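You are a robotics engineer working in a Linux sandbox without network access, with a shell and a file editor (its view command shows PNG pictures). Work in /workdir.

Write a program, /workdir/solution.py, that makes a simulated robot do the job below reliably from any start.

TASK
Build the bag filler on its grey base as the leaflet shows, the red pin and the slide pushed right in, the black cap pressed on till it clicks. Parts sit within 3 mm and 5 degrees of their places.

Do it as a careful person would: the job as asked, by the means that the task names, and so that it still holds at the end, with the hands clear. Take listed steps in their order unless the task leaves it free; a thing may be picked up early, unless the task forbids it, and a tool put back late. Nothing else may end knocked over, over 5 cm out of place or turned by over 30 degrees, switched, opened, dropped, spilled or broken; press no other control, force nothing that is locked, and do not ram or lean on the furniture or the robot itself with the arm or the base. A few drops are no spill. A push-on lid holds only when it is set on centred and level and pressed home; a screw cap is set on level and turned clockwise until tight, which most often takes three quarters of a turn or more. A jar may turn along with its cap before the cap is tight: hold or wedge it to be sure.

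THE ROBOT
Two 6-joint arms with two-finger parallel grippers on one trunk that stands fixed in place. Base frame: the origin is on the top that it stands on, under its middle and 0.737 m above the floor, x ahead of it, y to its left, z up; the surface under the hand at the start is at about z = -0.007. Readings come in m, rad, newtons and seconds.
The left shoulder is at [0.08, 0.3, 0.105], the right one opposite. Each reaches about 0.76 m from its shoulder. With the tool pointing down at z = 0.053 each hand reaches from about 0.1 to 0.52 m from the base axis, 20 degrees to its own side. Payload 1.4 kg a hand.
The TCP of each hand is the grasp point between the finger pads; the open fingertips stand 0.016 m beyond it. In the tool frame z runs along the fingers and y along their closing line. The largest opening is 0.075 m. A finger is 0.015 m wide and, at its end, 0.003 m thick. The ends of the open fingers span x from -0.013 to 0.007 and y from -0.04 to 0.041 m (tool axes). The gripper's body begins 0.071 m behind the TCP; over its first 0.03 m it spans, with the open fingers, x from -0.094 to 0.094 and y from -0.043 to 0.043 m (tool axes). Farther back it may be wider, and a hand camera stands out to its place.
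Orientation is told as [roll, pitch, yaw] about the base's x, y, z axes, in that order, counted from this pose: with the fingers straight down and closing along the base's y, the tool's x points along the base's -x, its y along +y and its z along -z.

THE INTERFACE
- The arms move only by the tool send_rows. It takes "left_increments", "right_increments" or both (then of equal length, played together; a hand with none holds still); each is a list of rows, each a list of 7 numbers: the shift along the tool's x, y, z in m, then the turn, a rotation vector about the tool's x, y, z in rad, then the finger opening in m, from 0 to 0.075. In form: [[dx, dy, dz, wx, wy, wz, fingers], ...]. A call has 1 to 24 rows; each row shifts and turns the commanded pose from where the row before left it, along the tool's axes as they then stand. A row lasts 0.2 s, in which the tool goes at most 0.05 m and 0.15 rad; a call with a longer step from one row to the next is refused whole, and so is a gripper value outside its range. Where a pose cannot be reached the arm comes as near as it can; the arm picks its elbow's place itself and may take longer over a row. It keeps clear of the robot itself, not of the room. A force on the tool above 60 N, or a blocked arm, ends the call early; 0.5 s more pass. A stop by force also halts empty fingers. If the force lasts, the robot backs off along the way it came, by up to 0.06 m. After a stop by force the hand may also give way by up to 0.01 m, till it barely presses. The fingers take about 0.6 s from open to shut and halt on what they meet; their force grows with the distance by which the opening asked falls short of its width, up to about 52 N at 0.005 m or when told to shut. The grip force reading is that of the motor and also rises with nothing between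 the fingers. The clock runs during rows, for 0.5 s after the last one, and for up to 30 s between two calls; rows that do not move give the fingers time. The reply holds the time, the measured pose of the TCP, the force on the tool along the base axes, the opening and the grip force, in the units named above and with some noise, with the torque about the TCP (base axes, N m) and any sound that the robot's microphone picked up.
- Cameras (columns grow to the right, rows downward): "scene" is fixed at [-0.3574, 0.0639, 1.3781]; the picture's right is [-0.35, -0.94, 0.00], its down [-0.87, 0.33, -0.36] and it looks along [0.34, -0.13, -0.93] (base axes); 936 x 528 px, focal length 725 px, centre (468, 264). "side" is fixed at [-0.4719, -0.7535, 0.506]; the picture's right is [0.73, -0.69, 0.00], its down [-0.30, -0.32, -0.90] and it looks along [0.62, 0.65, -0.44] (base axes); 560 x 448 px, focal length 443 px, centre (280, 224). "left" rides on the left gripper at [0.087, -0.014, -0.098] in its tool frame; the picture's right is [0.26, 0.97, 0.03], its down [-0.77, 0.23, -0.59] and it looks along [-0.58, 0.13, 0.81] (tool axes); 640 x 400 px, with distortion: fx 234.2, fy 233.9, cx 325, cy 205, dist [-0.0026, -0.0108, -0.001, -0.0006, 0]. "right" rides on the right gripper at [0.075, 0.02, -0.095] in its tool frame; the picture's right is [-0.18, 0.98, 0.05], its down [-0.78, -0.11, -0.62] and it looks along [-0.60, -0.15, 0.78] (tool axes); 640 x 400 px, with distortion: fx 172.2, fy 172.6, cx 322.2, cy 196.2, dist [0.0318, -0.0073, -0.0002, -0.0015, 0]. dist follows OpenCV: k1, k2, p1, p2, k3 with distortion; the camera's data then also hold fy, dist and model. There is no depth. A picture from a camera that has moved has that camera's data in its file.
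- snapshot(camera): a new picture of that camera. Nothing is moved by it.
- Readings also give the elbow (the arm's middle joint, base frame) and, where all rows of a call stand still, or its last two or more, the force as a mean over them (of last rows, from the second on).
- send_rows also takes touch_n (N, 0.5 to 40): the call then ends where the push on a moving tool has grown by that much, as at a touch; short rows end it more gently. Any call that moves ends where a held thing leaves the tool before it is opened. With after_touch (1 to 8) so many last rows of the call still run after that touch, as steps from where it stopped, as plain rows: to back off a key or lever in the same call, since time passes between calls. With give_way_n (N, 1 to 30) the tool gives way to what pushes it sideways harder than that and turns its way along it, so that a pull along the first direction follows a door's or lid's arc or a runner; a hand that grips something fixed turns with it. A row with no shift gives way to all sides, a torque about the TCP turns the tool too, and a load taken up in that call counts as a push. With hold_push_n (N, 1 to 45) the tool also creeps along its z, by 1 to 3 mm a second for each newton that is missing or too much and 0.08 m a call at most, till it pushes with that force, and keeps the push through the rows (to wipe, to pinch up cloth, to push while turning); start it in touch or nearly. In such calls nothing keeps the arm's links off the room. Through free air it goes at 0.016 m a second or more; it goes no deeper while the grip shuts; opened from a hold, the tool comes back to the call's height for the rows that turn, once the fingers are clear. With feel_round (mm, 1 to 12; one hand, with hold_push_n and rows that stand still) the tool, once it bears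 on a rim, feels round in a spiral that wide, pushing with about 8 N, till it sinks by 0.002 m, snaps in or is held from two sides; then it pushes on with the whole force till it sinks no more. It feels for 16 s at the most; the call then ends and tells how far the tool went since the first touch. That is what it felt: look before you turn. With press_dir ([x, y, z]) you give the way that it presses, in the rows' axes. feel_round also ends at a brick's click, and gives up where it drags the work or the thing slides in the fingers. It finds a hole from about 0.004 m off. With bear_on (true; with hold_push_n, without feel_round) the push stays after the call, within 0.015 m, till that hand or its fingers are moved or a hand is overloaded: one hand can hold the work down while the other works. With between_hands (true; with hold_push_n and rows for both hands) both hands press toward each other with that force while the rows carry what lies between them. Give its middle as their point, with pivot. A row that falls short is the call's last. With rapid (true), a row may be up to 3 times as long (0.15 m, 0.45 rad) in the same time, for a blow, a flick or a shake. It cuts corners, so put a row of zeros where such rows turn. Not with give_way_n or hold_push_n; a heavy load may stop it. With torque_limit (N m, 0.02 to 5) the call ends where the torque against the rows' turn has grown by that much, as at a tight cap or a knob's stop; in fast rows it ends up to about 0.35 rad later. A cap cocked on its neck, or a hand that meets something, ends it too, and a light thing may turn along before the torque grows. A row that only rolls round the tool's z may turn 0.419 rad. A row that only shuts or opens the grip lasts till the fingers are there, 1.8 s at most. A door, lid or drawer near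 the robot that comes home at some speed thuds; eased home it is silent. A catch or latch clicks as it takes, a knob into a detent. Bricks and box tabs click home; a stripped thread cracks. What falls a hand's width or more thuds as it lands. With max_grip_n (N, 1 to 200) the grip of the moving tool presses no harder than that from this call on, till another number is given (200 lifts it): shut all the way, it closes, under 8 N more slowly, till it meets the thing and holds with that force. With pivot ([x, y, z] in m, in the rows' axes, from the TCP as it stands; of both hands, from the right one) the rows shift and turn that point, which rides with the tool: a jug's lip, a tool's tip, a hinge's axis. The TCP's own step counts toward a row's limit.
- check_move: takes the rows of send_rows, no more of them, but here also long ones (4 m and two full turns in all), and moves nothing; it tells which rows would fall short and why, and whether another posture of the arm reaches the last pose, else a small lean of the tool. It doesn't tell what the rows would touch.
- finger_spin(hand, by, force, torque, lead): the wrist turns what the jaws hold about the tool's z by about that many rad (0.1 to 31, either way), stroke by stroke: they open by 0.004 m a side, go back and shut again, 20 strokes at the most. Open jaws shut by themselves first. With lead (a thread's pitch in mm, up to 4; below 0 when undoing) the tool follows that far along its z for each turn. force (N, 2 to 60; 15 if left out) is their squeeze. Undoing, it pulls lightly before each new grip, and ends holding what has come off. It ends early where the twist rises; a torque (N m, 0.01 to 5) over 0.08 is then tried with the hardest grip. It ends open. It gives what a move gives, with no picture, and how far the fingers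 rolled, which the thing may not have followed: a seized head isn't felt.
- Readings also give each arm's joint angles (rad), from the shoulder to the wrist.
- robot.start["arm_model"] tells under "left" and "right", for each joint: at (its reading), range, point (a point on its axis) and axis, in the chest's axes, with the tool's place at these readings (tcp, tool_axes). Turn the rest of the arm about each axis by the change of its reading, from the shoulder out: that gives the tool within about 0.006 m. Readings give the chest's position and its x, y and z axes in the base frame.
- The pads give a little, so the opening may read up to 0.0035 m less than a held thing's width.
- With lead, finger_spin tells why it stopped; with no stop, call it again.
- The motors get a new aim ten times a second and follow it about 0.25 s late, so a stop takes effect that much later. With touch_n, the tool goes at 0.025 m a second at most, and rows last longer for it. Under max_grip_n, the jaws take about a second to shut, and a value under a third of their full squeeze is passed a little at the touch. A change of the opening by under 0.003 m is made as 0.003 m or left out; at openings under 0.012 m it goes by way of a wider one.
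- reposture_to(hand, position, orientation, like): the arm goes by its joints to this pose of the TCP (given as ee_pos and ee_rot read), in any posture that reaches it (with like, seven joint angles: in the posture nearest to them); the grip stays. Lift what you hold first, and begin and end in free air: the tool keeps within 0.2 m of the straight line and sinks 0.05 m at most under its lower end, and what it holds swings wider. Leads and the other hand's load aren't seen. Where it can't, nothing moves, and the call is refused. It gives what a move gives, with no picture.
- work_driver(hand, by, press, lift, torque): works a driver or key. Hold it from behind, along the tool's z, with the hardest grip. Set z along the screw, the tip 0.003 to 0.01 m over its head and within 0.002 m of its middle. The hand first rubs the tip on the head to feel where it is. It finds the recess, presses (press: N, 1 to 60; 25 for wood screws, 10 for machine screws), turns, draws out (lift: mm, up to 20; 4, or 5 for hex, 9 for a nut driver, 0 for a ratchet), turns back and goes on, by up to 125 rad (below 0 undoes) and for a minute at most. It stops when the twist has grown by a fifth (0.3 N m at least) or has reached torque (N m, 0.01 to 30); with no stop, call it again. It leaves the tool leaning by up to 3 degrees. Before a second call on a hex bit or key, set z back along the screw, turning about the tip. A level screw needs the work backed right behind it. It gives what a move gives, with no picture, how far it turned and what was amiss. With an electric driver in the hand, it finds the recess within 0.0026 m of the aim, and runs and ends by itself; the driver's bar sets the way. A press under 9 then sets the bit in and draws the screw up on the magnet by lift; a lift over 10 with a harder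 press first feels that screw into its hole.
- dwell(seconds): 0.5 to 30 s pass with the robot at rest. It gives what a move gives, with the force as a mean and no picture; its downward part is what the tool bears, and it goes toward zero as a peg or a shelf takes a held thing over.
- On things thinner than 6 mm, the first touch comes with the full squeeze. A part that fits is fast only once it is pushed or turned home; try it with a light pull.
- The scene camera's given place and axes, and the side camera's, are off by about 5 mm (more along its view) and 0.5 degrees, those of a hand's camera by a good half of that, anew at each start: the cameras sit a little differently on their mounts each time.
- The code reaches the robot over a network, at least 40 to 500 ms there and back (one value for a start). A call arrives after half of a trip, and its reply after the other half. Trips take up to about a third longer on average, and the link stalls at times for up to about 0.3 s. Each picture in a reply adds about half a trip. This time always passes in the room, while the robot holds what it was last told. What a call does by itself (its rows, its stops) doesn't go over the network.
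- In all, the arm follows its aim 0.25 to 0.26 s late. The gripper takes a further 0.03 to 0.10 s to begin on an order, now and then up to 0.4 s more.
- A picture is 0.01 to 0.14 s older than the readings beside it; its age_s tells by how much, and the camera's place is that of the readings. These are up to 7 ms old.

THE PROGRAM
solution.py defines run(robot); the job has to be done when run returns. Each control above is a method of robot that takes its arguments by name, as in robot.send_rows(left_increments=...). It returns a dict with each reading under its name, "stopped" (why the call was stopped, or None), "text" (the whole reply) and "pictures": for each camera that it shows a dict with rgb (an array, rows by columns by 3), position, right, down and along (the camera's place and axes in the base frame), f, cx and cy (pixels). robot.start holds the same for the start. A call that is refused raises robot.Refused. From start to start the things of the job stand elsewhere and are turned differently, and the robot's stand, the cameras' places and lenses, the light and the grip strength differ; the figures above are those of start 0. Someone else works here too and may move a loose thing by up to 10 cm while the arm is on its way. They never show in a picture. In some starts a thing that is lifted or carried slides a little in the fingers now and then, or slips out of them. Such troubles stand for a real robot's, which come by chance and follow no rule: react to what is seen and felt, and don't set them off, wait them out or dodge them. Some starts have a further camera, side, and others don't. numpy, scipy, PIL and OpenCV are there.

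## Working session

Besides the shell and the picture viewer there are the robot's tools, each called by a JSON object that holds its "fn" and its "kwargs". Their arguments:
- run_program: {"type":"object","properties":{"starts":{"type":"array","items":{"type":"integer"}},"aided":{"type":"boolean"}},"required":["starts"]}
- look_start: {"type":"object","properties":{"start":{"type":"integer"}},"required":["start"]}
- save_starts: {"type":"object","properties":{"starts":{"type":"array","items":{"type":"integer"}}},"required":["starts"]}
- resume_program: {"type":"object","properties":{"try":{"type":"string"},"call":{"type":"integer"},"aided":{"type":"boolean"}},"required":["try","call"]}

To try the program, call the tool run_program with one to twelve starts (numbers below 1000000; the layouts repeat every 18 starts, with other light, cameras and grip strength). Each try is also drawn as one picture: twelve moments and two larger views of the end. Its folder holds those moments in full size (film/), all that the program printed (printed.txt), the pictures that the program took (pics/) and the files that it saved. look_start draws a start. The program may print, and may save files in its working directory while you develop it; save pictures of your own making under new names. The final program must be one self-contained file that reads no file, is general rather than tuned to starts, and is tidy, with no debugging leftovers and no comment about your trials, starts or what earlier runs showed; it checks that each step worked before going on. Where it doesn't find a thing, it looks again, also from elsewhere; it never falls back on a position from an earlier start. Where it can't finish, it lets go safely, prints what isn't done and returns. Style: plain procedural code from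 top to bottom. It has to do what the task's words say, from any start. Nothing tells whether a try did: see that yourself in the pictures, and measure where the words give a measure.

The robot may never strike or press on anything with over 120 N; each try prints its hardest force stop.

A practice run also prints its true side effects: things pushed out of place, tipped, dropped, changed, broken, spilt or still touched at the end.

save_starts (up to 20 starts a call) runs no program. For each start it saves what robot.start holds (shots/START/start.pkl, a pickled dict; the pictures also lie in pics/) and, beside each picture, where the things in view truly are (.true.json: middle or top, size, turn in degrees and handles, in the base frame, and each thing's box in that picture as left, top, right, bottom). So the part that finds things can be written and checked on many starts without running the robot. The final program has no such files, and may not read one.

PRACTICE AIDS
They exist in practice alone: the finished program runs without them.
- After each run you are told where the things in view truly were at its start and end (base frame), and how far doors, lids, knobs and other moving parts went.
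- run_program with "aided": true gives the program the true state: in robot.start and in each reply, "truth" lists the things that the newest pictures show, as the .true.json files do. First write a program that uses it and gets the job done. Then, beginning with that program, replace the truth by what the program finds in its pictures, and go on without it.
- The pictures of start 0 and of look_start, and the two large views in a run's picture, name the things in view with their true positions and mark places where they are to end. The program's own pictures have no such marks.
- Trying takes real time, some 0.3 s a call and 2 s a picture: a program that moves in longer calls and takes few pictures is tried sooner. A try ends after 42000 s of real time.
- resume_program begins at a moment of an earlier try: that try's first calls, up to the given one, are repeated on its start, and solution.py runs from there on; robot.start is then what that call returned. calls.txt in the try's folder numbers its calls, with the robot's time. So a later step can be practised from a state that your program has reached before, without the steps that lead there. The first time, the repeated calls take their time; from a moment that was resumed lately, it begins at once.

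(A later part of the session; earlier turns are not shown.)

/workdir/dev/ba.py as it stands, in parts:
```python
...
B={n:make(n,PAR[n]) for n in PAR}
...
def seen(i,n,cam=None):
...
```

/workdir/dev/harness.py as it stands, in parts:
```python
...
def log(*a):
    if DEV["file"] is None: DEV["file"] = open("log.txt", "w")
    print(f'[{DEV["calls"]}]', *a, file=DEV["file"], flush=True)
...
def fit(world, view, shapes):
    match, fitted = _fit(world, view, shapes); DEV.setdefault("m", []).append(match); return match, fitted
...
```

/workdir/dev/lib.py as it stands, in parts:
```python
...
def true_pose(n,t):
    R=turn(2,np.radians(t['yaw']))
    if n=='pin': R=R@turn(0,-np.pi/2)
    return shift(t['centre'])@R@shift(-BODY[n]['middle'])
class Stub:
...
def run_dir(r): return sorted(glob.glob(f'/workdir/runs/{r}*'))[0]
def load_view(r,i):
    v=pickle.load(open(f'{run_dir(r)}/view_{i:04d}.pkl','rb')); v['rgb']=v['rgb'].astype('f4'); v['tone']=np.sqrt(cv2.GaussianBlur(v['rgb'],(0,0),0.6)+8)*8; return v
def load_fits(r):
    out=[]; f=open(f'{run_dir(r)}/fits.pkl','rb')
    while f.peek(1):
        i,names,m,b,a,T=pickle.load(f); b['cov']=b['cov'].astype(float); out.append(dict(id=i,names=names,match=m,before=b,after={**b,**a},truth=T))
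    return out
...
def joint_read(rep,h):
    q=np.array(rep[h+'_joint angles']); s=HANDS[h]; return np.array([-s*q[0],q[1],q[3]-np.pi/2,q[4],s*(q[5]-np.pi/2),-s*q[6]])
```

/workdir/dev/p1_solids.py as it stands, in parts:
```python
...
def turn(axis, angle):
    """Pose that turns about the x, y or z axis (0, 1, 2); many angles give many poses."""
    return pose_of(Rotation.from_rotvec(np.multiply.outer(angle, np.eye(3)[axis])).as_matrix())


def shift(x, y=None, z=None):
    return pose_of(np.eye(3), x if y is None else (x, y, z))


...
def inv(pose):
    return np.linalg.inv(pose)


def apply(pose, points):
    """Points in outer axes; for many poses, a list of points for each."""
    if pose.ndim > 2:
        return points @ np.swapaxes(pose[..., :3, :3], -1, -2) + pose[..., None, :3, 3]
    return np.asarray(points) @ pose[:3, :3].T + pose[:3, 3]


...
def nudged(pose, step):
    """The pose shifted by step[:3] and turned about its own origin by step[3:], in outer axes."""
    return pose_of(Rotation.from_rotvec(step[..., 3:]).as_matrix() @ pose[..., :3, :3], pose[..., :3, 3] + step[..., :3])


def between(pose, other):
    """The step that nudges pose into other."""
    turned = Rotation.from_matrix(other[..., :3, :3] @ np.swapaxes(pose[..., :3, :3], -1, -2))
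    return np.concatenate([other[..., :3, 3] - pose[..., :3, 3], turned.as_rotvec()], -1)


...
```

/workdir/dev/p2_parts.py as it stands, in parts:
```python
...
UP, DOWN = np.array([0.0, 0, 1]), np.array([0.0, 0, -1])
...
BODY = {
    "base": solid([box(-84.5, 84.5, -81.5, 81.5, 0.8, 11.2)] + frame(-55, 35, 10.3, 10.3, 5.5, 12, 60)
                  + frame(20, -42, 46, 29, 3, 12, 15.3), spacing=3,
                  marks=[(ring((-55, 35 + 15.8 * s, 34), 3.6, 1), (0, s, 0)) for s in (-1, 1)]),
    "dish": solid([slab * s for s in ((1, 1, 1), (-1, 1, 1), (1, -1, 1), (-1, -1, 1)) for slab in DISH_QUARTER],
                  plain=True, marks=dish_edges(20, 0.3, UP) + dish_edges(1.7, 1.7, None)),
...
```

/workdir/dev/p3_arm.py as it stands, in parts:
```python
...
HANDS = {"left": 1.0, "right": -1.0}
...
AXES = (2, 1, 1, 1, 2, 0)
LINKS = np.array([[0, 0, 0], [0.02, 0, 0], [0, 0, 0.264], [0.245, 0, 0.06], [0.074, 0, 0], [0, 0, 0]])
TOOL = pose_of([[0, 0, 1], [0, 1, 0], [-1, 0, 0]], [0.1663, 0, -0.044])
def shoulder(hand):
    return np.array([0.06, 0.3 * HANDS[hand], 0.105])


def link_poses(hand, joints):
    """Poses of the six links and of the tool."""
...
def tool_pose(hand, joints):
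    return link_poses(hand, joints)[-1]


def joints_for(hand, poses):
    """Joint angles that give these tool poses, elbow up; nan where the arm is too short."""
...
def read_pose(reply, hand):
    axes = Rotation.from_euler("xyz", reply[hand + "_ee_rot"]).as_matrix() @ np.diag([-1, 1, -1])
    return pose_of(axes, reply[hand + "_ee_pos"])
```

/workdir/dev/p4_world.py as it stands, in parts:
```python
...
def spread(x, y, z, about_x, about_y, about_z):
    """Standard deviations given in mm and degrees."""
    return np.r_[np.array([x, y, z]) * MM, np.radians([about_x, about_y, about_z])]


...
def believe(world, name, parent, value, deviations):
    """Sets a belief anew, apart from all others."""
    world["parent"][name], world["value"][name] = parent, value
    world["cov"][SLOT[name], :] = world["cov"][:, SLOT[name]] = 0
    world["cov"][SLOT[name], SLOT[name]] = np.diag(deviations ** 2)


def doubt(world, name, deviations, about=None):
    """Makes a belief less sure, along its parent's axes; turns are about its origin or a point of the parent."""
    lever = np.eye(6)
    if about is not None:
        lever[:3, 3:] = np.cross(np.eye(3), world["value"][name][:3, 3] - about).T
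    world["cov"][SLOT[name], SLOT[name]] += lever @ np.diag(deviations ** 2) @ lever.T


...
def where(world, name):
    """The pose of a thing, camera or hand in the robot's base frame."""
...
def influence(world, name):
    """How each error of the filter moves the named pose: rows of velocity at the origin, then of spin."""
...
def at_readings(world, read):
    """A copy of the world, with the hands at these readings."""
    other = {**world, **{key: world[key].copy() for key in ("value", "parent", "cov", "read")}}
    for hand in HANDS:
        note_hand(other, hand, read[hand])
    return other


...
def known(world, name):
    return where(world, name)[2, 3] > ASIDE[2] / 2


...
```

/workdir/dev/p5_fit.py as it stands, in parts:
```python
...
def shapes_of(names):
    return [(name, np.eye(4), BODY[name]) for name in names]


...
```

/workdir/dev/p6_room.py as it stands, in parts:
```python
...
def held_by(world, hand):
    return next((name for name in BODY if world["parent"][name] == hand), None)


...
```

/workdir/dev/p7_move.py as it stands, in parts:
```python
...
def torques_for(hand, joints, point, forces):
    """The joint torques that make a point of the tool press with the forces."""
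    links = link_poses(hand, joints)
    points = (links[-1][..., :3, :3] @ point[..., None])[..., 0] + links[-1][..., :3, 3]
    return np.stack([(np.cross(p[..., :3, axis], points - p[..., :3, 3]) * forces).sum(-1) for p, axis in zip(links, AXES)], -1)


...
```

View /workdir/v/a.png

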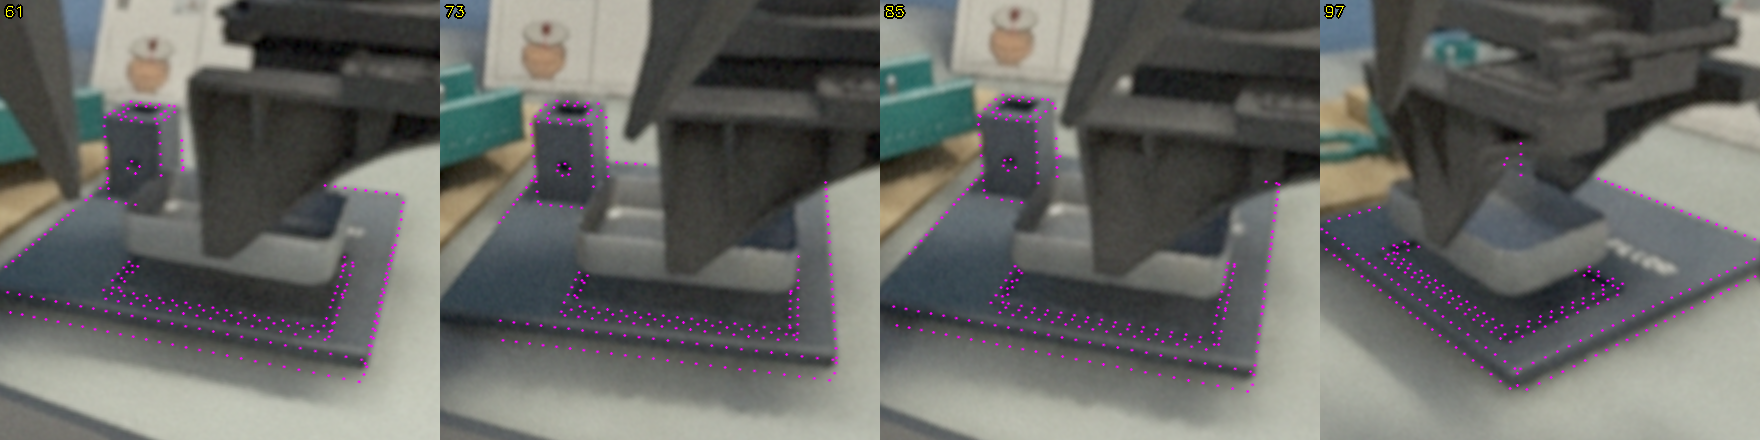

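```bash
cd /workdir/dev; export OMP_NUM_THREADS=1 OPENBLAS_NUM_THREADS=1; cat > t_cam.py <<'E'
from lib import *
def one(r):
    F=load_fits(r); T={}; out=[]; seen=set()
    for f in F:
        T={**T,**f['truth']}
        if f['id'] in seen or f['id'] is None or 'base' not in T: continue
        seen.add(f['id']); v=load_view(r,f['id']); h=v['camera'].split()[0]
        if h=='scene': continue
        w=at_readings({**f['after'],'read':v['read']},v['read']); z=T['base']['foot_top_z'][0]; names=[]
        old={n:where(w,n) for n in BODY}; believe(w,'table',None,shift(0,0,z),spread(0,0,.3,0,0,0))
        for n in ('base','board','lid','hopper','spout','slide','cover','cap','dish'):
            if n in T and T[n]['tilt']==0 and w['parent'][n]=='table' and known(w,n) or (n in T and f['id']<28 and T[n]['tilt']==0 and n!='base'):
                p=shift(0,0,-z)@true_pose(n,T[n])
                if abs(p[2,3])<.002 or n=='board': p[2,3]=0
                believe(w,n,'table',p,spread(.4,.4,.2,.05,.05,.3)); names.append(n)
        if not names: continue
        believe(w,h+' play',None,np.zeros(6),np.radians([.7,.7,.7,1.2,1.2,1.2])); doubt(w,h+' camera',spread(2,2,2,.3,.3,.3))
        m,a=fit(w,v,shapes_of(names))
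        if m<.5: continue
        C=where(a,v['camera']); I=influence(a,v['camera']); L=np.eye(6); L[:3,3:]=np.cross(np.eye(3),C[:3,3]).T; I=L@I
        S0,S1=I@w['cov']@I.T,I@a['cov']@I.T; H=np.linalg.inv(S1)-np.linalg.inv(S0)
        out.append(dict(id=f['id'],h=h,m=m,C=C,H=H,S=S1,read=v['read'][h],mount=w['mount'][h],ekf=where({**f['after'],'read':v['read']},v['camera']),cam=f['after']['value'][h+' camera'],held=held_by(w,h)))
    pickle.dump(out,open(f'../v/cam_{r}.pkl','wb')); return r,len(out),len(seen)
from multiprocessing import Pool
if __name__=='__main__':
  with Pool(2) as p:
    for l in p.imap(one,sys.argv[1:]): print(l,flush=True)
E
time python3 t_cam.py 018_start3 021_start1 021_start0 021_start9 021_start15
cat > t_cam2.py <<'E'
from lib import *
from scipy.optimize import least_squares
def load(r,h):
    D=[d for d in pickle.load(open(f'../v/cam_{r}.pkl','rb')) if d['h']==h and d['m']>.56]
    Q=np.array([joints_for(h,d['read']) for d in D]); C=np.array([d['C'] for d in D])
    W=[]
    for d in D:
        e,V=np.linalg.eigh(d['H']/np.outer(U,U)*np.outer([1,1,1,.3,.3,.3],[1,1,1,.3,.3,.3])); e=np.maximum(e,1e-9); e=np.where(e>.15,1/(1/e+.3**2),0); W.append((V*np.sqrt(e)).T*U/[1,1,1,.3,.3,.3])
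    return D,Q,C,np.array(W)
if __name__=='__main__':
  for r in sys.argv[1:]:
    for h in HANDS:
        D,Q,C,W=load(r,h); M=D[0]['mount']
        def res(x): return (W@between(tool_pose(h,Q+np.radians(x[:6]))@nudged(M,x[6:12]/U),C)[...,None])[...,0]
        s=least_squares(lambda x:np.r_[res(x).ravel(),x/[3,3,3,4,4,4,5,5,5,.3,.3,.3]],np.zeros(12),loss='soft_l1'); e=np.linalg.norm(res(s.x),axis=1)
        print(r,h,len(D),'err',s.x[:6].round(1),'cam',s.x[6:].round(1),'ekf cam',(between(M,D[0]['cam'])*U)[:3].round(1),(between(M,D[-1]['cam'])*U)[:3].round(1),'res',np.quantile(e,[.5,.8,.95]).round(1))
E
python3 t_cam2.py 018_start3 021_start1 021_start0 021_start9 021_start15
```

```text
('018_start3', 137, 143)
('021_start1', 84, 93)
('021_start0', 42, 42)
('021_start9', 50, 52)
('021_start15', 45, 51)
018_start3 left 74 err [-0.3 -0.   0.3 -0.5  0.7 -0.5] cam [ 0.4  0.2  0.4 -0.6 -0.1 -0. ] ekf cam [-0.8  1.6  2. ] [-0.5  0.8  2.1] res [ 8.3 10.5 12.3]
018_start3 right 62 err [ 0.6  0.2  0.   0.2 -1.9 -0.7] cam [ 3.1  2.2 -4.3  0.3  0.3 -0. ] ekf cam [ 3.3  1.  -2.2] [ 3.3  1.1 -2.5] res [4.6 6.1 9.6]
021_start1 left 65 err [-0.8 -0.   0.6  0.7  0.5  4.6] cam [ 3.9  1.8 -2.6  0.2 -0.3 -0. ] ekf cam [ 6.3  0.7 -2.8] [ 6.3  0.8 -2.9] res [ 8.9 12.3 14.8]
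021_start1 right 18 err [ 1.   0.2  0.8 -2.9 -0.9  0. ] cam [ 3.5  4.4 -8.3  0.3 -0.5 -0. ] ekf cam [-1.4  1.9 -3.3] [-1.4  1.8 -3.4] res [ 7.8 10.6 14.5]
021_start0 left 7 err [-1.4  0.2  0.4 -1.8  2.4 -0.4] cam [ 1.8  2.8 -1.3  0.4 -0.6 -0. ] ekf cam [-1.6  2.9  0.3] [-1.4  2.9  0.4] res [ 8.9  9.6 10.1]
021_start0 right 35 err [ 0.3 -0.2  1.2 -1.6  0.4  0.5] cam [-0.8  0.4 -2.3 -0.2  0.  -0. ] ekf cam [-1.1 -0.6  1.9] [-1.2 -0.6  1.9] res [ 3.8  6.7 11.4]
021_start9 left 40 err [-0.8  0.4 -0.4  0.7 -0.   2.5] cam [-2.   1.4  1.8 -0.2 -0.1  0. ] ekf cam [-2.2  0.2 -1.6] [-2.3 -0.1 -1.7] res [ 7.3 10.8 11.9]
021_start9 right 10 err [-0.1  0.4  0.2  0.4 -0.2  2.5] cam [ 2.   0.  -2.8 -0.1 -0.3  0. ] ekf cam [ 0.9 -0.2 -0.5] [ 1.   0.4 -0.2] res [ 4.9  6.  10. ]
021_start15 left 27 err [ 0.8  0.7 -0.5  1.2 -1.2  1.8] cam [-3.1 -3.3  0.5  0.6  0.4  0. ] ekf cam [-2.2 -3.1 -1.3] [-2.2 -3.2 -1.3] res [ 8.5 10.4 12. ]
021_start15 right 14 err [ 1.5 -1.5  1.6 -3.7 -0.5 -1.4] cam [-0.5 -1.5 -1.4  0.2 -0.2  0. ] ekf cam [-2.7 -2.6 -0.6] [-2.9 -1.8 -0.7] res [12.2 18.  20.8]
real	1m3.670s
user	1m54.950s
sys	0m8.043s
```

```bash
cd /workdir/dev; export OMP_NUM_THREADS=1 OPENBLAS_NUM_THREADS=1; cat err.py | head -30; python3 - <<'E'
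import pickle
from lib import *
F=load_fits('021_start1'); print(F[20]['truth']['base'])
E
cat > t.py <<'E'
from t_cam2 import *
def lastdir(r,h):
    L=pickle.load(open(run_dir(r)+'/log.pkl','rb')) if os.path.exists(run_dir(r)+'/log.pkl') else []
for r in ['018_start3','021_start1','021_start0','021_start9','021_start15']:
    for h in HANDS:
        D,Q,C,W=load(r,h); M=D[0]['mount']
        if len(D)<14: continue
        G=np.array([torques_for(h,q,np.array([-.03,0,-.1]),DOWN*8) for q in Q]); line=f'{r} {h:5s} {len(D)}'
        def model(k,x):
            e=np.radians(x[:6])+0*Q; y=x[12:]; B=np.eye(4)
            if k=='gain': e=e+np.radians(y)*Q
            if k=='flex': e=e+np.radians(y)*G/[3,3,3,1,1,.3]
            if k=='sign': e=e+np.radians(y)*np.tanh(G/.1)
            if k=='sin2': e=e+np.radians(y)*np.sin(2*Q)
            if k=='cos': e=e+np.radians(y)*np.cos(Q)
            if k=='base': B=nudged(shift(shoulder(h)),y*[3,3,3,1,1,1]/U)@shift(-shoulder(h))
            return B@tool_pose(h,Q+e)@nudged(M,(x[6:12]+(y*[0,0,0,2,2,2] if k=='camrot' else 0))/U)
        for k in ('none','gain','flex','sign','sin2','cos','base','camrot'):
            res=lambda x:(W@between(model(k,x),C)[...,None])[...,0]/2
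            s=least_squares(lambda x:np.r_[res(x).ravel(),x/([3,3,3,4,4,4,5,5,5,.3,.3,.3]+[1]*6)],np.zeros(18),loss='soft_l1')
            line+=f' {k} {s.cost/len(D):.1f}'
        print(line)
E
python3 t.py
```

```text
from ba import *
import ba
exec(open('kin0.py').read())
from scipy.optimize import least_squares
R0=np.diag([-1.,1,-1])
def tool(r): return pose_of(Rotation.from_euler('xyz',r['left_ee_rot']).as_matrix()@R0,r['left_ee_pos'])
Q=np.array([joints(v['r'],'left') for v in V]); MT=inv(tool(V[0]['r']))@views[0]['pose']
def frames(a):
    F=[shift(0.06,.3,.105)@turn(2,a[0])]; F.append(F[-1]@shift(.02,0,0)@turn(1,a[1])); F.append(F[-1]@shift(0,0,.264)@turn(1,a[2]))
    F.append(F[-1]@shift(.245,0,.06)@turn(1,a[3])); F.append(F[-1]@shift(.074,0,0)@turn(2,a[4])); F.append(F[-1]@turn(0,a[5])); return F
AX=[2,1,1,1,2,0]
def torque(a):
    F=frames(a); ms=[(1,1.47,(0,0,.13)),(2,.98,(.12,0,.05)),(3,.47,(.06,0,0)),(4,.4,(0,0,0)),(5,.6,(.07,0,-.01))]
    return np.array([sum(np.cross(apply(F[k],c)-F[j][:3,3],[0,0,-9.81*m])@F[j][:3,AX[j]] for k,m,c in ms if k>=j) for j in range(6)])
TQ=np.array([torque(a) for a in Q])
def model(x,i):
    d=x[:6]+x[6:12]*TQ[i]+x[12:18]*np.tanh(TQ[i]/0.05)*[0,1,1,1,1,1]
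    p,R=fk('left',Q[i]+d); p0,R0_=fk('left',Q[i])
    return nudged(pose_of(R,p),np.r_[x[24:27],0,0,0])@inv(pose_of(R0_,p0))@tool(V[i]['r'])@nudged(MT,x[18:24])
def fit(I):
    f=lambda x:np.r_[np.concatenate([between(model(x,i),CAM[i])/np.array([.002]*3+[.01]*3) for i in I]),x[:6]/.05,x[6:12]/.05,x[12:18]/.02,x[18:21]/.003,x[21:24]/.006,x[24:27]/.002]
    s=least_squares(f,np.zeros(27),loss='cauchy',x_scale=.01); x=s.x
    print('off',np.degrees(x[:6]),'flex deg/Nm',np.degrees(x[6:12]),'play',np.degrees(x[12:18]),'mount',x[18:21]*1e3,np.degrees(x[21:24]),'base',x[24:]*1e3)
    E=np.array([between(model(x,i),CAM[i]) for i in I]); print('med',np.median(abs(E),0)*([1e3]*3+[57.3]*3))
    return x
def score(i):
    w=[]
    for n in B:
        ok,P,uv,nr,eye=seen(i,n)
        if ok.sum()>5 and np.linalg.norm(eye)<.4: w.append(pick(*edge_offsets(views[i],uv[ok],nr[ok],3),np.zeros(ok.sum()),1)[1])
{'name': 'filler base', 'centre': [0.244, 0.241, 0.021], 'size': [0.17, 0.164, 0.06], 'yaw': -81.0, 'tilt': 0, 'foot_top_z': [-0.009, 0.051]}
018_start3 left  74 none 4.7 gain 4.5 flex 4.5 sign 4.6 sin2 4.4 cos 4.5 base 1.9 camrot 4.7
018_start3 right 62 none 2.2 gain 2.0 flex 1.9 sign 2.0 sin2 2.1 cos 2.1 base 1.5 camrot 2.2
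021_start1 left  65 none 5.3 gain 4.3 flex 4.9 sign 4.7 sin2 5.0 cos 4.3 base 2.0 camrot 5.3
021_start1 right 18 none 5.3 gain 5.1 flex 4.6 sign 4.6 sin2 5.0 cos 5.1 base 2.8 camrot 5.2
021_start0 right 35 none 2.2 gain 2.1 flex 1.8 sign 2.1 sin2 2.1 cos 2.2 base 1.1 camrot 2.2
021_start9 left  40 none 4.6 gain 4.0 flex 4.1 sign 4.5 sin2 4.1 cos 4.4 base 2.0 camrot 4.6
021_start15 left  27 none 4.8 gain 4.1 flex 3.9 sign 3.7 sin2 3.9 cos 4.0 base 1.6 camrot 4.7
021_start15 right 14 none 9.5 gain 6.6 flex 7.2 sign 9.1 sin2 6.6 cos 7.2 base 2.5 camrot 9.4
```

```bash
cd /workdir/dev; export OMP_NUM_THREADS=1 OPENBLAS_NUM_THREADS=1; cat > t_cam3.py <<'E'
from t_cam2 import *
def chain(h,Q,E):
    P=shift(shoulder(h))
    for i in range(6): P=P@shift(LINKS[i])@nudged(np.eye(4),E[i])@turn(AXES[i],Q[:,i])
    return P@TOOL
def one(a):
        r,h=a; D,Q,C,W=load(r,h); M=D[0]['mount']
        if len(D)<14: return ''
        G=np.array([torques_for(h,q,np.array([-.03,0,-.1]),DOWN*8) for q in Q]); line=f'{r} {h:5s} {len(D)}'
        def model(k,x):
            e=np.radians(x[:6])+0*Q; y=x[18:]; E=np.zeros((6,6)); E[0]=x[12:18]/U
            if k=='gain': e=e+np.radians(y)*Q
            if k=='flex': e=e+np.radians(y)*G/[3,3,3,1,1,.3]
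            if k=='sign': e=e+np.radians(y)*np.tanh(G/.1)
            if k=='cos': e=e+np.radians(y)*np.cos(Q)
            if k in (1,2,3,4,5): E[k]=y*[2,2,2,.7,.7,.7]/U
            return chain(h,Q+e,E)@nudged(M,(x[6:12]+(y*[0,0,0,2,2,2] if k=='camrot' else 0))/U)
        for k in ('none','gain','flex','sign','cos','camrot',2,3,4,5):
            res=lambda x:(W@between(model(k,x),C)[...,None])[...,0]/2
            s=least_squares(lambda x:np.r_[res(x).ravel(),x/([1,1,1,3,3,4,4,4,4,.3,.3,.3]+[5,5,5,1,1,.01]+[1]*6)],np.zeros(24),loss='soft_l1')
            line+=f' {k} {s.cost/len(D):.2f}'
            if k=='none': x=s.x
        return line+f'\n     err {x[:6].round(1)} cam {x[6:12].round(1)} mount {x[12:17].round(1)}'
from multiprocessing import Pool
if __name__=='__main__':
  with Pool(2) as p:
    for l in p.imap(one,[(r,h) for r in sys.argv[1:] for h in HANDS]): l and print(l)
E
python3 t_cam3.py 018_start3 021_start1 021_start0 021_start9 021_start15; python3 - <<'E'
from lib import *
for s in (0,1,3,9,15):
    st=Stub(s).start; print(s,st['chest position'],st['chest axes'],[ (between(tool_pose(h,joint_read(st,h)),read_pose(st,h))*U).round(1) for h in HANDS], st['arm_model']['left']['joints'][0] if 'joints' in st['arm_model']['left'] else list(st['arm_model']['left']))
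E
```

```text
018_start3 left  74 none 1.94 gain 1.76 flex 1.63 sign 1.69 cos 1.84 camrot 1.93 2 1.83 3 1.83 4 1.83 5 1.86
     err [-0.1  1.2  0.1 -0.6  0.6 -0.6] cam [-0.8  1.5  0.5 -0.3  0.2 -0. ] mount [-2.6 -0.7 -1.2 -0.  -1.4]
018_start3 right 62 none 1.53 gain 1.27 flex 1.23 sign 1.33 cos 1.46 camrot 1.52 2 1.51 3 1.52 4 1.49 5 1.46
     err [ 0.6  0.1  0.3  0.2 -1.7 -0.4] cam [ 3.4  1.4 -5.2  0.3  0.3 -0. ] mount [ 2.1  1.3 -1.4 -0.2 -0.5]
021_start1 left  65 none 1.97 gain 1.78 flex 1.63 sign 1.71 cos 1.81 camrot 1.97 2 1.94 3 1.88 4 1.85 5 1.94
     err [-0.4  0.   0.4  0.9  0.3  4.9] cam [ 6.7  1.2 -5.3  0.1 -0.1 -0. ] mount [ 5.2 -1.  -3.5 -0.1 -0.4]
021_start1 right 18 none 2.79 gain 2.39 flex 2.29 sign 2.53 cos 2.63 camrot 2.78 2 2.56 3 2.69 4 2.75 5 2.72
     err [ 0.3  0.   0.6 -2.8 -0.6 -0.2] cam [-0.1  2.  -5.   0.1 -0.1 -0. ] mount [-9.8  0.   3.3 -0.5 -0.5]
021_start0 right 35 none 1.10 gain 1.02 flex 0.88 sign 0.97 cos 1.02 camrot 1.09 2 1.05 3 1.08 4 1.04 5 1.07
     err [-0.3 -0.2  0.2 -0.7  1.  -0.1] cam [-1.1  0.2 -1.5 -0.1 -0.  -0. ] mount [-2.8 -0.6 -2.5 -0.6 -0.4]
021_start9 left  40 none 2.00 gain 1.76 flex 1.68 sign 1.78 cos 1.86 camrot 1.99 2 1.91 3 1.95 4 1.90 5 1.91
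     err [ 0.   0.6 -0.   0.8  0.   3.2] cam [-2.5 -0.9 -1.7 -0.1 -0.2  0. ] mount [ 3.4 -2.1 -4.1 -0.1 -1. ]
021_start15 left  27 none 1.62 gain 1.06 flex 1.06 sign 1.31 cos 1.15 camrot 1.55 2 1.56 3 1.54 4 1.50 5 1.57
     err [ 0.7  0.9 -0.   1.5 -2.1  1.4] cam [-2.7 -3.1 -3.1  0.5  0.4  0. ] mount [ 5.2  1.5 -5.   0.5 -1.3]
021_start15 right 14 none 2.45 gain 2.23 flex 2.27 sign 2.39 cos 2.28 camrot 2.43 2 2.40 3 2.39 4 2.43 5 2.44
     err [ 0.3  0.5 -0.8 -2.8 -0.3 -2.3] cam [-2.  -2.3 -2.9  0.2  0.1  0. ] mount [-13.8   0.3  -2.6  -0.   -0.5]
0 [0.0, -0.0001, 0.1051] [[1.0, 0.0, 0.0], [0.0, 1.0, 0.0], [0.0, 0.0, 1.0]] [array([-0.2, -0.2, -0.1, -0. ,  0. ,  0. ]), array([ 0.3, -0.2,  0.1,  0. , -0. , -0.1])] ['at', 'range', 'point', 'axis', 'slides', 'tcp', 'tool_axes']
1 [-0.0001, 0.0001, 0.1048] [[1.0, 0.0, 0.0], [0.0, 1.0, 0.0], [0.0, 0.0, 1.0]] [array([ 0. ,  0.2,  0.2, -0. , -0. ,  0.1]), array([-0.3, -0.3, -0. , -0.1,  0.1, -0.1])] ['at', 'range', 'point', 'axis', 'slides', 'tcp', 'tool_axes']
3 [-0.0, -0.0001, 0.105] [[1.0, 0.0, 0.0], [0.0, 1.0, 0.0], [0.0, 0.0, 1.0]] [array([ 0.2, -0.1,  0.5, -0. , -0. ,  0. ]), array([-0.2, -0.2, -0.2,  0. ,  0. , -0.1])] ['at', 'range', 'point', 'axis', 'slides', 'tcp', 'tool_axes']
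9 [0.0001, -0.0, 0.1049] [[1.0, 0.0, 0.0], [0.0, 1.0, 0.0], [0.0, 0.0, 1.0]] [array([-0.1, -0. ,  0.1, -0. ,  0. , -0.1]), array([ 0.3, -0. , -0.3,  0. ,  0. , -0. ])] ['at', 'range', 'point', 'axis', 'slides', 'tcp', 'tool_axes']
15 [0.0, -0.0001, 0.1049] [[1.0, 0.0, 0.0], [0.0, 1.0, 0.0], [0.0, 0.0, 1.0]] [array([-0.1,  0.1,  0.1, -0. ,  0. , -0.1]), array([0.1, 0.4, 0.1, 0. , 0. , 0.1])] ['at', 'range', 'point', 'axis', 'slides', 'tcp', 'tool_axes']
```

```bash
cd /workdir/dev; export OMP_NUM_THREADS=1 OPENBLAS_NUM_THREADS=1; cat > t_cam4.py <<'E'
from t_cam2 import *
def grav(h,Q):
    F=link_poses(h,Q); ms=[(1,1.47,(0,0,.13)),(2,.98,(.12,0,.05)),(3,.47,(.06,0,0)),(4,.4,(0,0,0)),(5,.6,(.07,0,-.01))]
    return np.stack([sum((np.cross(apply(F[k],np.array([c]))[:,0]-F[j][:,:3,3],[0,0,-9.81*m])*F[j][:,:3,AXES[j]]).sum(1) for k,m,c in ms if k>=j) for j in range(6)],1)
SD=dict(trans=[5,5,5],tx=[5],ty=[5],tz=[5],tilt=[1,1],tcprot=[1,1,1],scale=[1,1,1],flex=[.1,.1,.1,.5,1,3],sign=[.5]*6,gain=[.5]*6)
def one(a):
        r,h=a; D,Q,C,W=load(r,h); M=D[0]['mount']
        if len(D)<14: return ''
        G=grav(h,Q); line=f'{r[9:]:2s}{h[0]}'
        def model(K,x):
            p={k:np.zeros(len(v)) for k,v in SD.items()}; i=12
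            for k in K: p[k]=x[i:i+len(SD[k])]; i+=len(SD[k])
            T=shift(-shoulder(h))@tool_pose(h,Q+np.radians(x[:6]+p['flex']*G+p['sign']*np.tanh(G/.05)+p['gain']*Q))
            T=nudged(np.eye(4),np.r_[p['trans']+np.r_[p['tx'],p['ty'],p['tz']],p['tilt'],0]/U)@T; T[:,:3,3]*=1+p['scale']/100
            return shift(shoulder(h))@nudged(T,np.r_[0,0,0,p['tcprot']]/U)@nudged(M,x[6:12]/U)
        for K in KS:
            K=K.split('+') if K else []; sd=np.r_[[.6,.6,.6,3,3,4,4,4,4,.3,.3,.3],sum([SD[k] for k in K],[])]
            res=lambda x:(W@between(model(K,x),C)[...,None])[...,0]/2
            s=least_squares(lambda x:np.r_[res(x).ravel(),x/sd],0*sd,loss='soft_l1'); line+=f' {s.cost/len(D):.1f}'
        return line+f'  {s.x[:6].round(1)} {s.x[12:].round(2)}'
from multiprocessing import Pool
KS=sys.argv[1].split(','); print(KS)
with Pool(2) as p:
    for l in p.imap(one,[(r,h) for r in sys.argv[2:] or ['018_start3','021_start1','021_start0','021_start9','021_start15'] for h in HANDS]): l and print(l)
E
python3 t_cam4.py ,flex,tx,ty,tz,tilt,tcprot,scale,trans;  python3 t_cam4.py trans+tilt,trans+scale,trans+flex,trans+tcprot; python3 t_cam4.py trans+tcprot+flex,trans+tilt+flex
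```

```text
['', 'flex', 'tx', 'ty', 'tz', 'tilt', 'tcprot', 'scale', 'trans']
3 l 4.7 4.5 4.5 4.6 4.7 2.4 3.2 4.6 4.4  [-0.1  0.2  0.2 -0.6  0.8 -0.4] [-2.1  -1.19  0.47]
3 r 2.2 1.9 2.1 2.1 2.2 1.8 2.0 2.2 2.0  [ 0.6 -0.1  0.3  0.3 -2.  -0.6] [ 1.83  1.65 -1.25]
1 l 5.3 5.0 2.7 5.3 5.3 4.9 5.0 3.6 2.3  [-0.5 -0.2  0.3  1.1  0.4  4.8] [ 5.56 -1.31 -3.42]
1 r 5.4 4.9 3.4 5.3 5.4 4.8 4.5 5.1 3.4  [ 0.3  0.3  0.5 -2.8 -0.9 -0.6] [-10.16  -0.17   1.61]
0 r 2.3 1.9 1.9 2.3 2.2 1.7 1.9 1.8 1.9  [-0.1  0.2  0.1 -0.9  0.4  0.1] [-2.71 -0.68 -1.91]
9 l 4.6 4.1 4.3 4.3 4.6 3.4 3.6 4.1 3.9  [-0.3 -0.  -0.1  0.8  0.1  2.8] [ 3.28 -1.57 -3.05]
15l 4.9 4.0 4.1 4.8 4.6 3.1 3.5 4.5 3.8  [ 0.3  0.2 -0.3  1.7 -1.3  1.3] [ 5.33  1.06 -3.49]
15r 9.8 7.8 2.9 9.8 9.7 9.3 8.3 6.4 2.8  [ 0.4  0.3 -0.8 -2.8 -0.4 -2.3] [-13.95   0.44  -2.36]
['trans+tilt', 'trans+scale', 'trans+flex', 'trans+tcprot']
3 l 1.9 4.3 4.3 3.0  [-0.2  0.6 -0.2 -0.   0.6 -0.3] [-1.66 -0.48  0.59 -0.02 -1.01  0.35]
3 r 1.5 2.0 1.8 1.7  [ 0.6 -0.   0.2  0.4 -1.6 -0.4] [ 2.32  1.28 -1.01 -0.18 -0.53 -0.04]
1 l 2.0 2.2 2.0 1.8  [-0.4 -0.1  0.2  1.1  0.3  5. ] [ 5.46 -1.01 -4.09 -0.27 -0.39 -0.1 ]
1 r 2.8 3.3 2.9 3.0  [ 0.1  0.2  0.5 -2.8 -0.4 -0.2] [-10.     0.57   1.04  -0.31  -0.71   0.15]
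0 r 1.1 1.7 1.5 1.4  [-0.4  0.2  0.  -0.7  1.   0.1] [-3.23 -0.38 -2.27 -0.36 -0.56  0.31]
9 l 2.0 3.5 3.1 2.7  [-0.3  0.3 -0.5  1.4  0.2  3.4] [ 2.88 -1.62 -3.54 -0.12 -0.83  0.45]
15l 1.6 3.8 3.0 1.9  [ 0.6  0.3 -0.3  2.  -2.3  1.2] [ 6.38  1.47 -4.66  0.71 -1.23 -0.19]
15r 2.5 2.8 2.6 2.5  [ 0.2  0.3 -0.8 -2.8 -0.3 -2. ] [-14.78   1.19  -2.08  -0.1   -0.35   0.4 ]
['trans+tcprot+flex', 'trans+tilt+flex']
3 l 2.9 1.6  [-0.1  0.9  0.  -0.9  0.5 -0.6] [-2.44 -0.65  0.86 -0.09 -1.45  0.    0.05  0.06  0.45  1.15 -0.02]
3 r 1.5 1.2  [ 0.5 -0.2  0.1  0.1 -1.6 -0.5] [ 2.04  1.43 -0.6  -0.01 -0.66  0.    0.03  0.07  0.24  1.34 -0.48]
1 l 1.6 1.7  [-0.3 -0.1  0.4  0.8  0.3  5.1] [ 5.2  -1.16 -0.45  0.01 -0.46 -0.    0.04  0.    0.59  1.79  3.12]
1 r 2.6 2.4  [ 0.2 -0.4  0.4 -3.  -0.7 -0.2] [-9.92  0.67  2.98 -0.2  -0.64 -0.    0.05  0.07  0.52  1.14  4.17]
0 r 1.1 0.9  [-0.3 -0.2  0.2 -1.1  1.  -0. ] [-2.83 -0.79  0.77 -0.46 -0.47 -0.    0.04  0.04  0.69  0.58  1.42]
9 l 2.3 1.7  [ 0.1  0.4  0.1  0.5 -0.1  3.2] [ 3.34 -2.11 -0.72  0.05 -1.1  -0.    0.05  0.03  0.54  1.28 -1.5 ]
15l 1.7 1.1  [ 0.6  0.2  0.1  1.2 -2.1  1.4] [ 6.07  1.33 -1.83  0.3  -1.3   0.    0.06  0.07  0.37  0.92 -0.86]
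15r 2.3 2.3  [ 0.3  0.  -0.6 -2.9 -0.3 -2.3] [-13.17   0.51  -2.96  -0.    -0.39   0.     0.04  -0.01   0.26  -0.01  -1.35]
```

```bash
cd /workdir/dev; export OMP_NUM_THREADS=1 OPENBLAS_NUM_THREADS=1; cat > t_cam5.py <<'E'
from t_cam2 import *
A=[(r,h,*load(r,h)) for r in ['018_start3','021_start1','021_start0','021_start9','021_start15'] for h in HANDS]; A=[a for a in A if len(a[2])>13]
PT=np.array([-.03,0,-.1])
def tool(h,Q,x,fl,G=None):
    G=torques_for(h,Q,PT,DOWN*10) if G is None else G
    return shift(shoulder(h))@nudged(np.eye(4),np.r_[x[12:17],0]/U)@shift(-shoulder(h))@tool_pose(h,Q+np.radians(x[:6]+fl*G))
sd=np.array([.5,.5,.5,3,3,4,4,4,4,.3,.3,.3,9,9,9,1,1]); Gs=[torques_for(a[1],a[3],PT,DOWN*10) for a in A]
def res(i,x,fl):
    r,h,D,Q,C,W=A[i]; return (W@between(tool(h,Q,x,fl,Gs[i])@nudged(D[0]['mount'],x[6:12]/U),C)[...,None]).ravel()/2
fl=np.array([0,.08,.08,.5,.7,1]); X=np.zeros((len(A),17))
for it in range(4):
    for i in range(len(A)): X[i]=least_squares(lambda x:np.r_[res(i,x,fl),x/sd],X[i],loss='soft_l1').x
    s=least_squares(lambda f:np.concatenate([res(i,X[i],f) for i in range(len(A))]+[f/3]),fl,loss='soft_l1'); fl=s.x; print(fl,s.cost/sum(len(a[2]) for a in A))
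print(X.round(1)); 
for z in (.05,.12):
  for x in (.2,.3,.4,.5):
    row=[]
    for y in (-.3,-.2,-.1,0,.1,.2):
        E=[]
        for i,a in enumerate(A):
            h=a[1]; T=shift(x,HANDS[h]*(.3+y),z)@turn(1,np.pi); E.append((tool(h,joints_for(h,T),X[i],fl)-T)[:3,3]*1e3)
        row.append(np.sqrt(np.mean(np.square(E),0)).round(1))
    print(z,x,*row)
# per-view residual as joint play
P=[]
for i,(r,h,D,Q,C,W) in enumerate(A):
    for k in range(0,len(D),2):
        if np.linalg.svd(W[k]/U*[1,1,1,.3,.3,.3])[1].min()>.9:
            T=tool(h,Q[k],X[i],fl); P.append(np.degrees(joints_for(h,C[k]@inv(nudged(D[0]['mount'],X[i][6:12]/U)))-joints_for(h,T)))
print(len(P),np.median(np.abs(P),0)*1.48)
E
python3 t_cam5.py
```

```text
[0.   0.09 0.08 0.46 0.76 0.15] 1.5078420935868135
[ 0.    0.09  0.07  0.43  0.78 -0.09] 1.496137032530637
[ 0.    0.1   0.07  0.42  0.78 -0.15] 1.4909673019451126
[ 0.    0.1   0.07  0.41  0.79 -0.16] 1.4876390663960921
[[ -0.1   0.9   0.1  -0.9   0.5  -0.5  -0.7   1.5   2.3  -0.3   0.1  -0.   -2.6  -0.6   1.   -0.1  -1.5]
 [  0.5  -0.3   0.2   0.   -1.6  -0.5   3.6   1.5  -3.5   0.3   0.3  -0.    1.8   1.3  -0.2   0.   -0.6]
 [ -0.3  -0.2   0.2   0.8   0.2   5.    7.    1.   -3.    0.1  -0.1  -0.    5.2  -1.1  -0.9   0.   -0.4]
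 [  0.2  -0.3   0.4  -3.   -0.7  -0.3   0.1   2.   -3.7   0.    0.1  -0.  -10.   -0.1   3.8  -0.2  -0.6]
 [ -0.3  -0.2   0.1  -0.9   1.   -0.1  -0.9   0.2   0.1  -0.1   0.1  -0.   -2.9  -0.8   0.1  -0.4  -0.5]
 [  0.1   0.4   0.    0.5  -0.    3.2  -2.2  -0.8   0.2  -0.   -0.2   0.    3.3  -2.1  -1.1   0.   -1.1]
 [  0.6   0.5   0.1   1.2  -2.1   1.4  -2.3  -3.6  -0.4   0.3   0.4   0.    5.7   1.4  -1.5   0.3  -1.3]
 [  0.3   0.   -0.9  -2.9  -0.2  -2.3  -2.   -2.2  -1.7   0.2   0.1   0.  -13.4   0.1  -2.    0.1  -0.4]]
0.05 0.2 [3.1 6.4 2.3] [2.  5.5 1.1] [1.2 3.6 0.5] [1.3 1.7 0.7] [1.5 4.2 0.9] [2.4 5.8 1.5]
0.05 0.3 [2.  5.5 1.7] [1.1 4.4 0.7] [1.  2.6 0.8] [1.2 1.2 1.2] [1.2 2.8 1.3] [1.5 4.4 1.5]
0.05 0.4 [1.6 4.7 1.5] [0.8 3.6 0.8] [0.8 2.1 1.1] [1.1 0.8 1.5] [1.1 1.9 1.6] [1.2 3.3 1.6]
0.05 0.5 [nan nan nan] [nan nan nan] [0.9 1.9 1.3] [0.9 0.8 1.5] [1.1 1.4 1.7] [nan nan nan]
0.12 0.2 [3.2 6.2 2.4] [2.1 5.3 1.1] [1.1 3.4 0.5] [0.8 1.8 0.6] [1.2 4.1 0.9] [2.4 5.7 1.5]
0.12 0.3 [2.1 5.3 1.7] [1.1 4.2 0.7] [0.7 2.5 0.8] [0.8 1.2 1.1] [0.8 2.8 1.2] [1.3 4.3 1.4]
0.12 0.4 [nan nan nan] [0.8 3.5 0.8] [0.6 2.  1.1] [0.8 0.7 1.4] [0.8 1.9 1.5] [1.  3.3 1.6]
0.12 0.5 [nan nan nan] [nan nan nan] [nan nan nan] [nan nan nan] [nan nan nan] [nan nan nan]
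105 [0.21 0.24 0.26 0.29 0.2  0.22]
```

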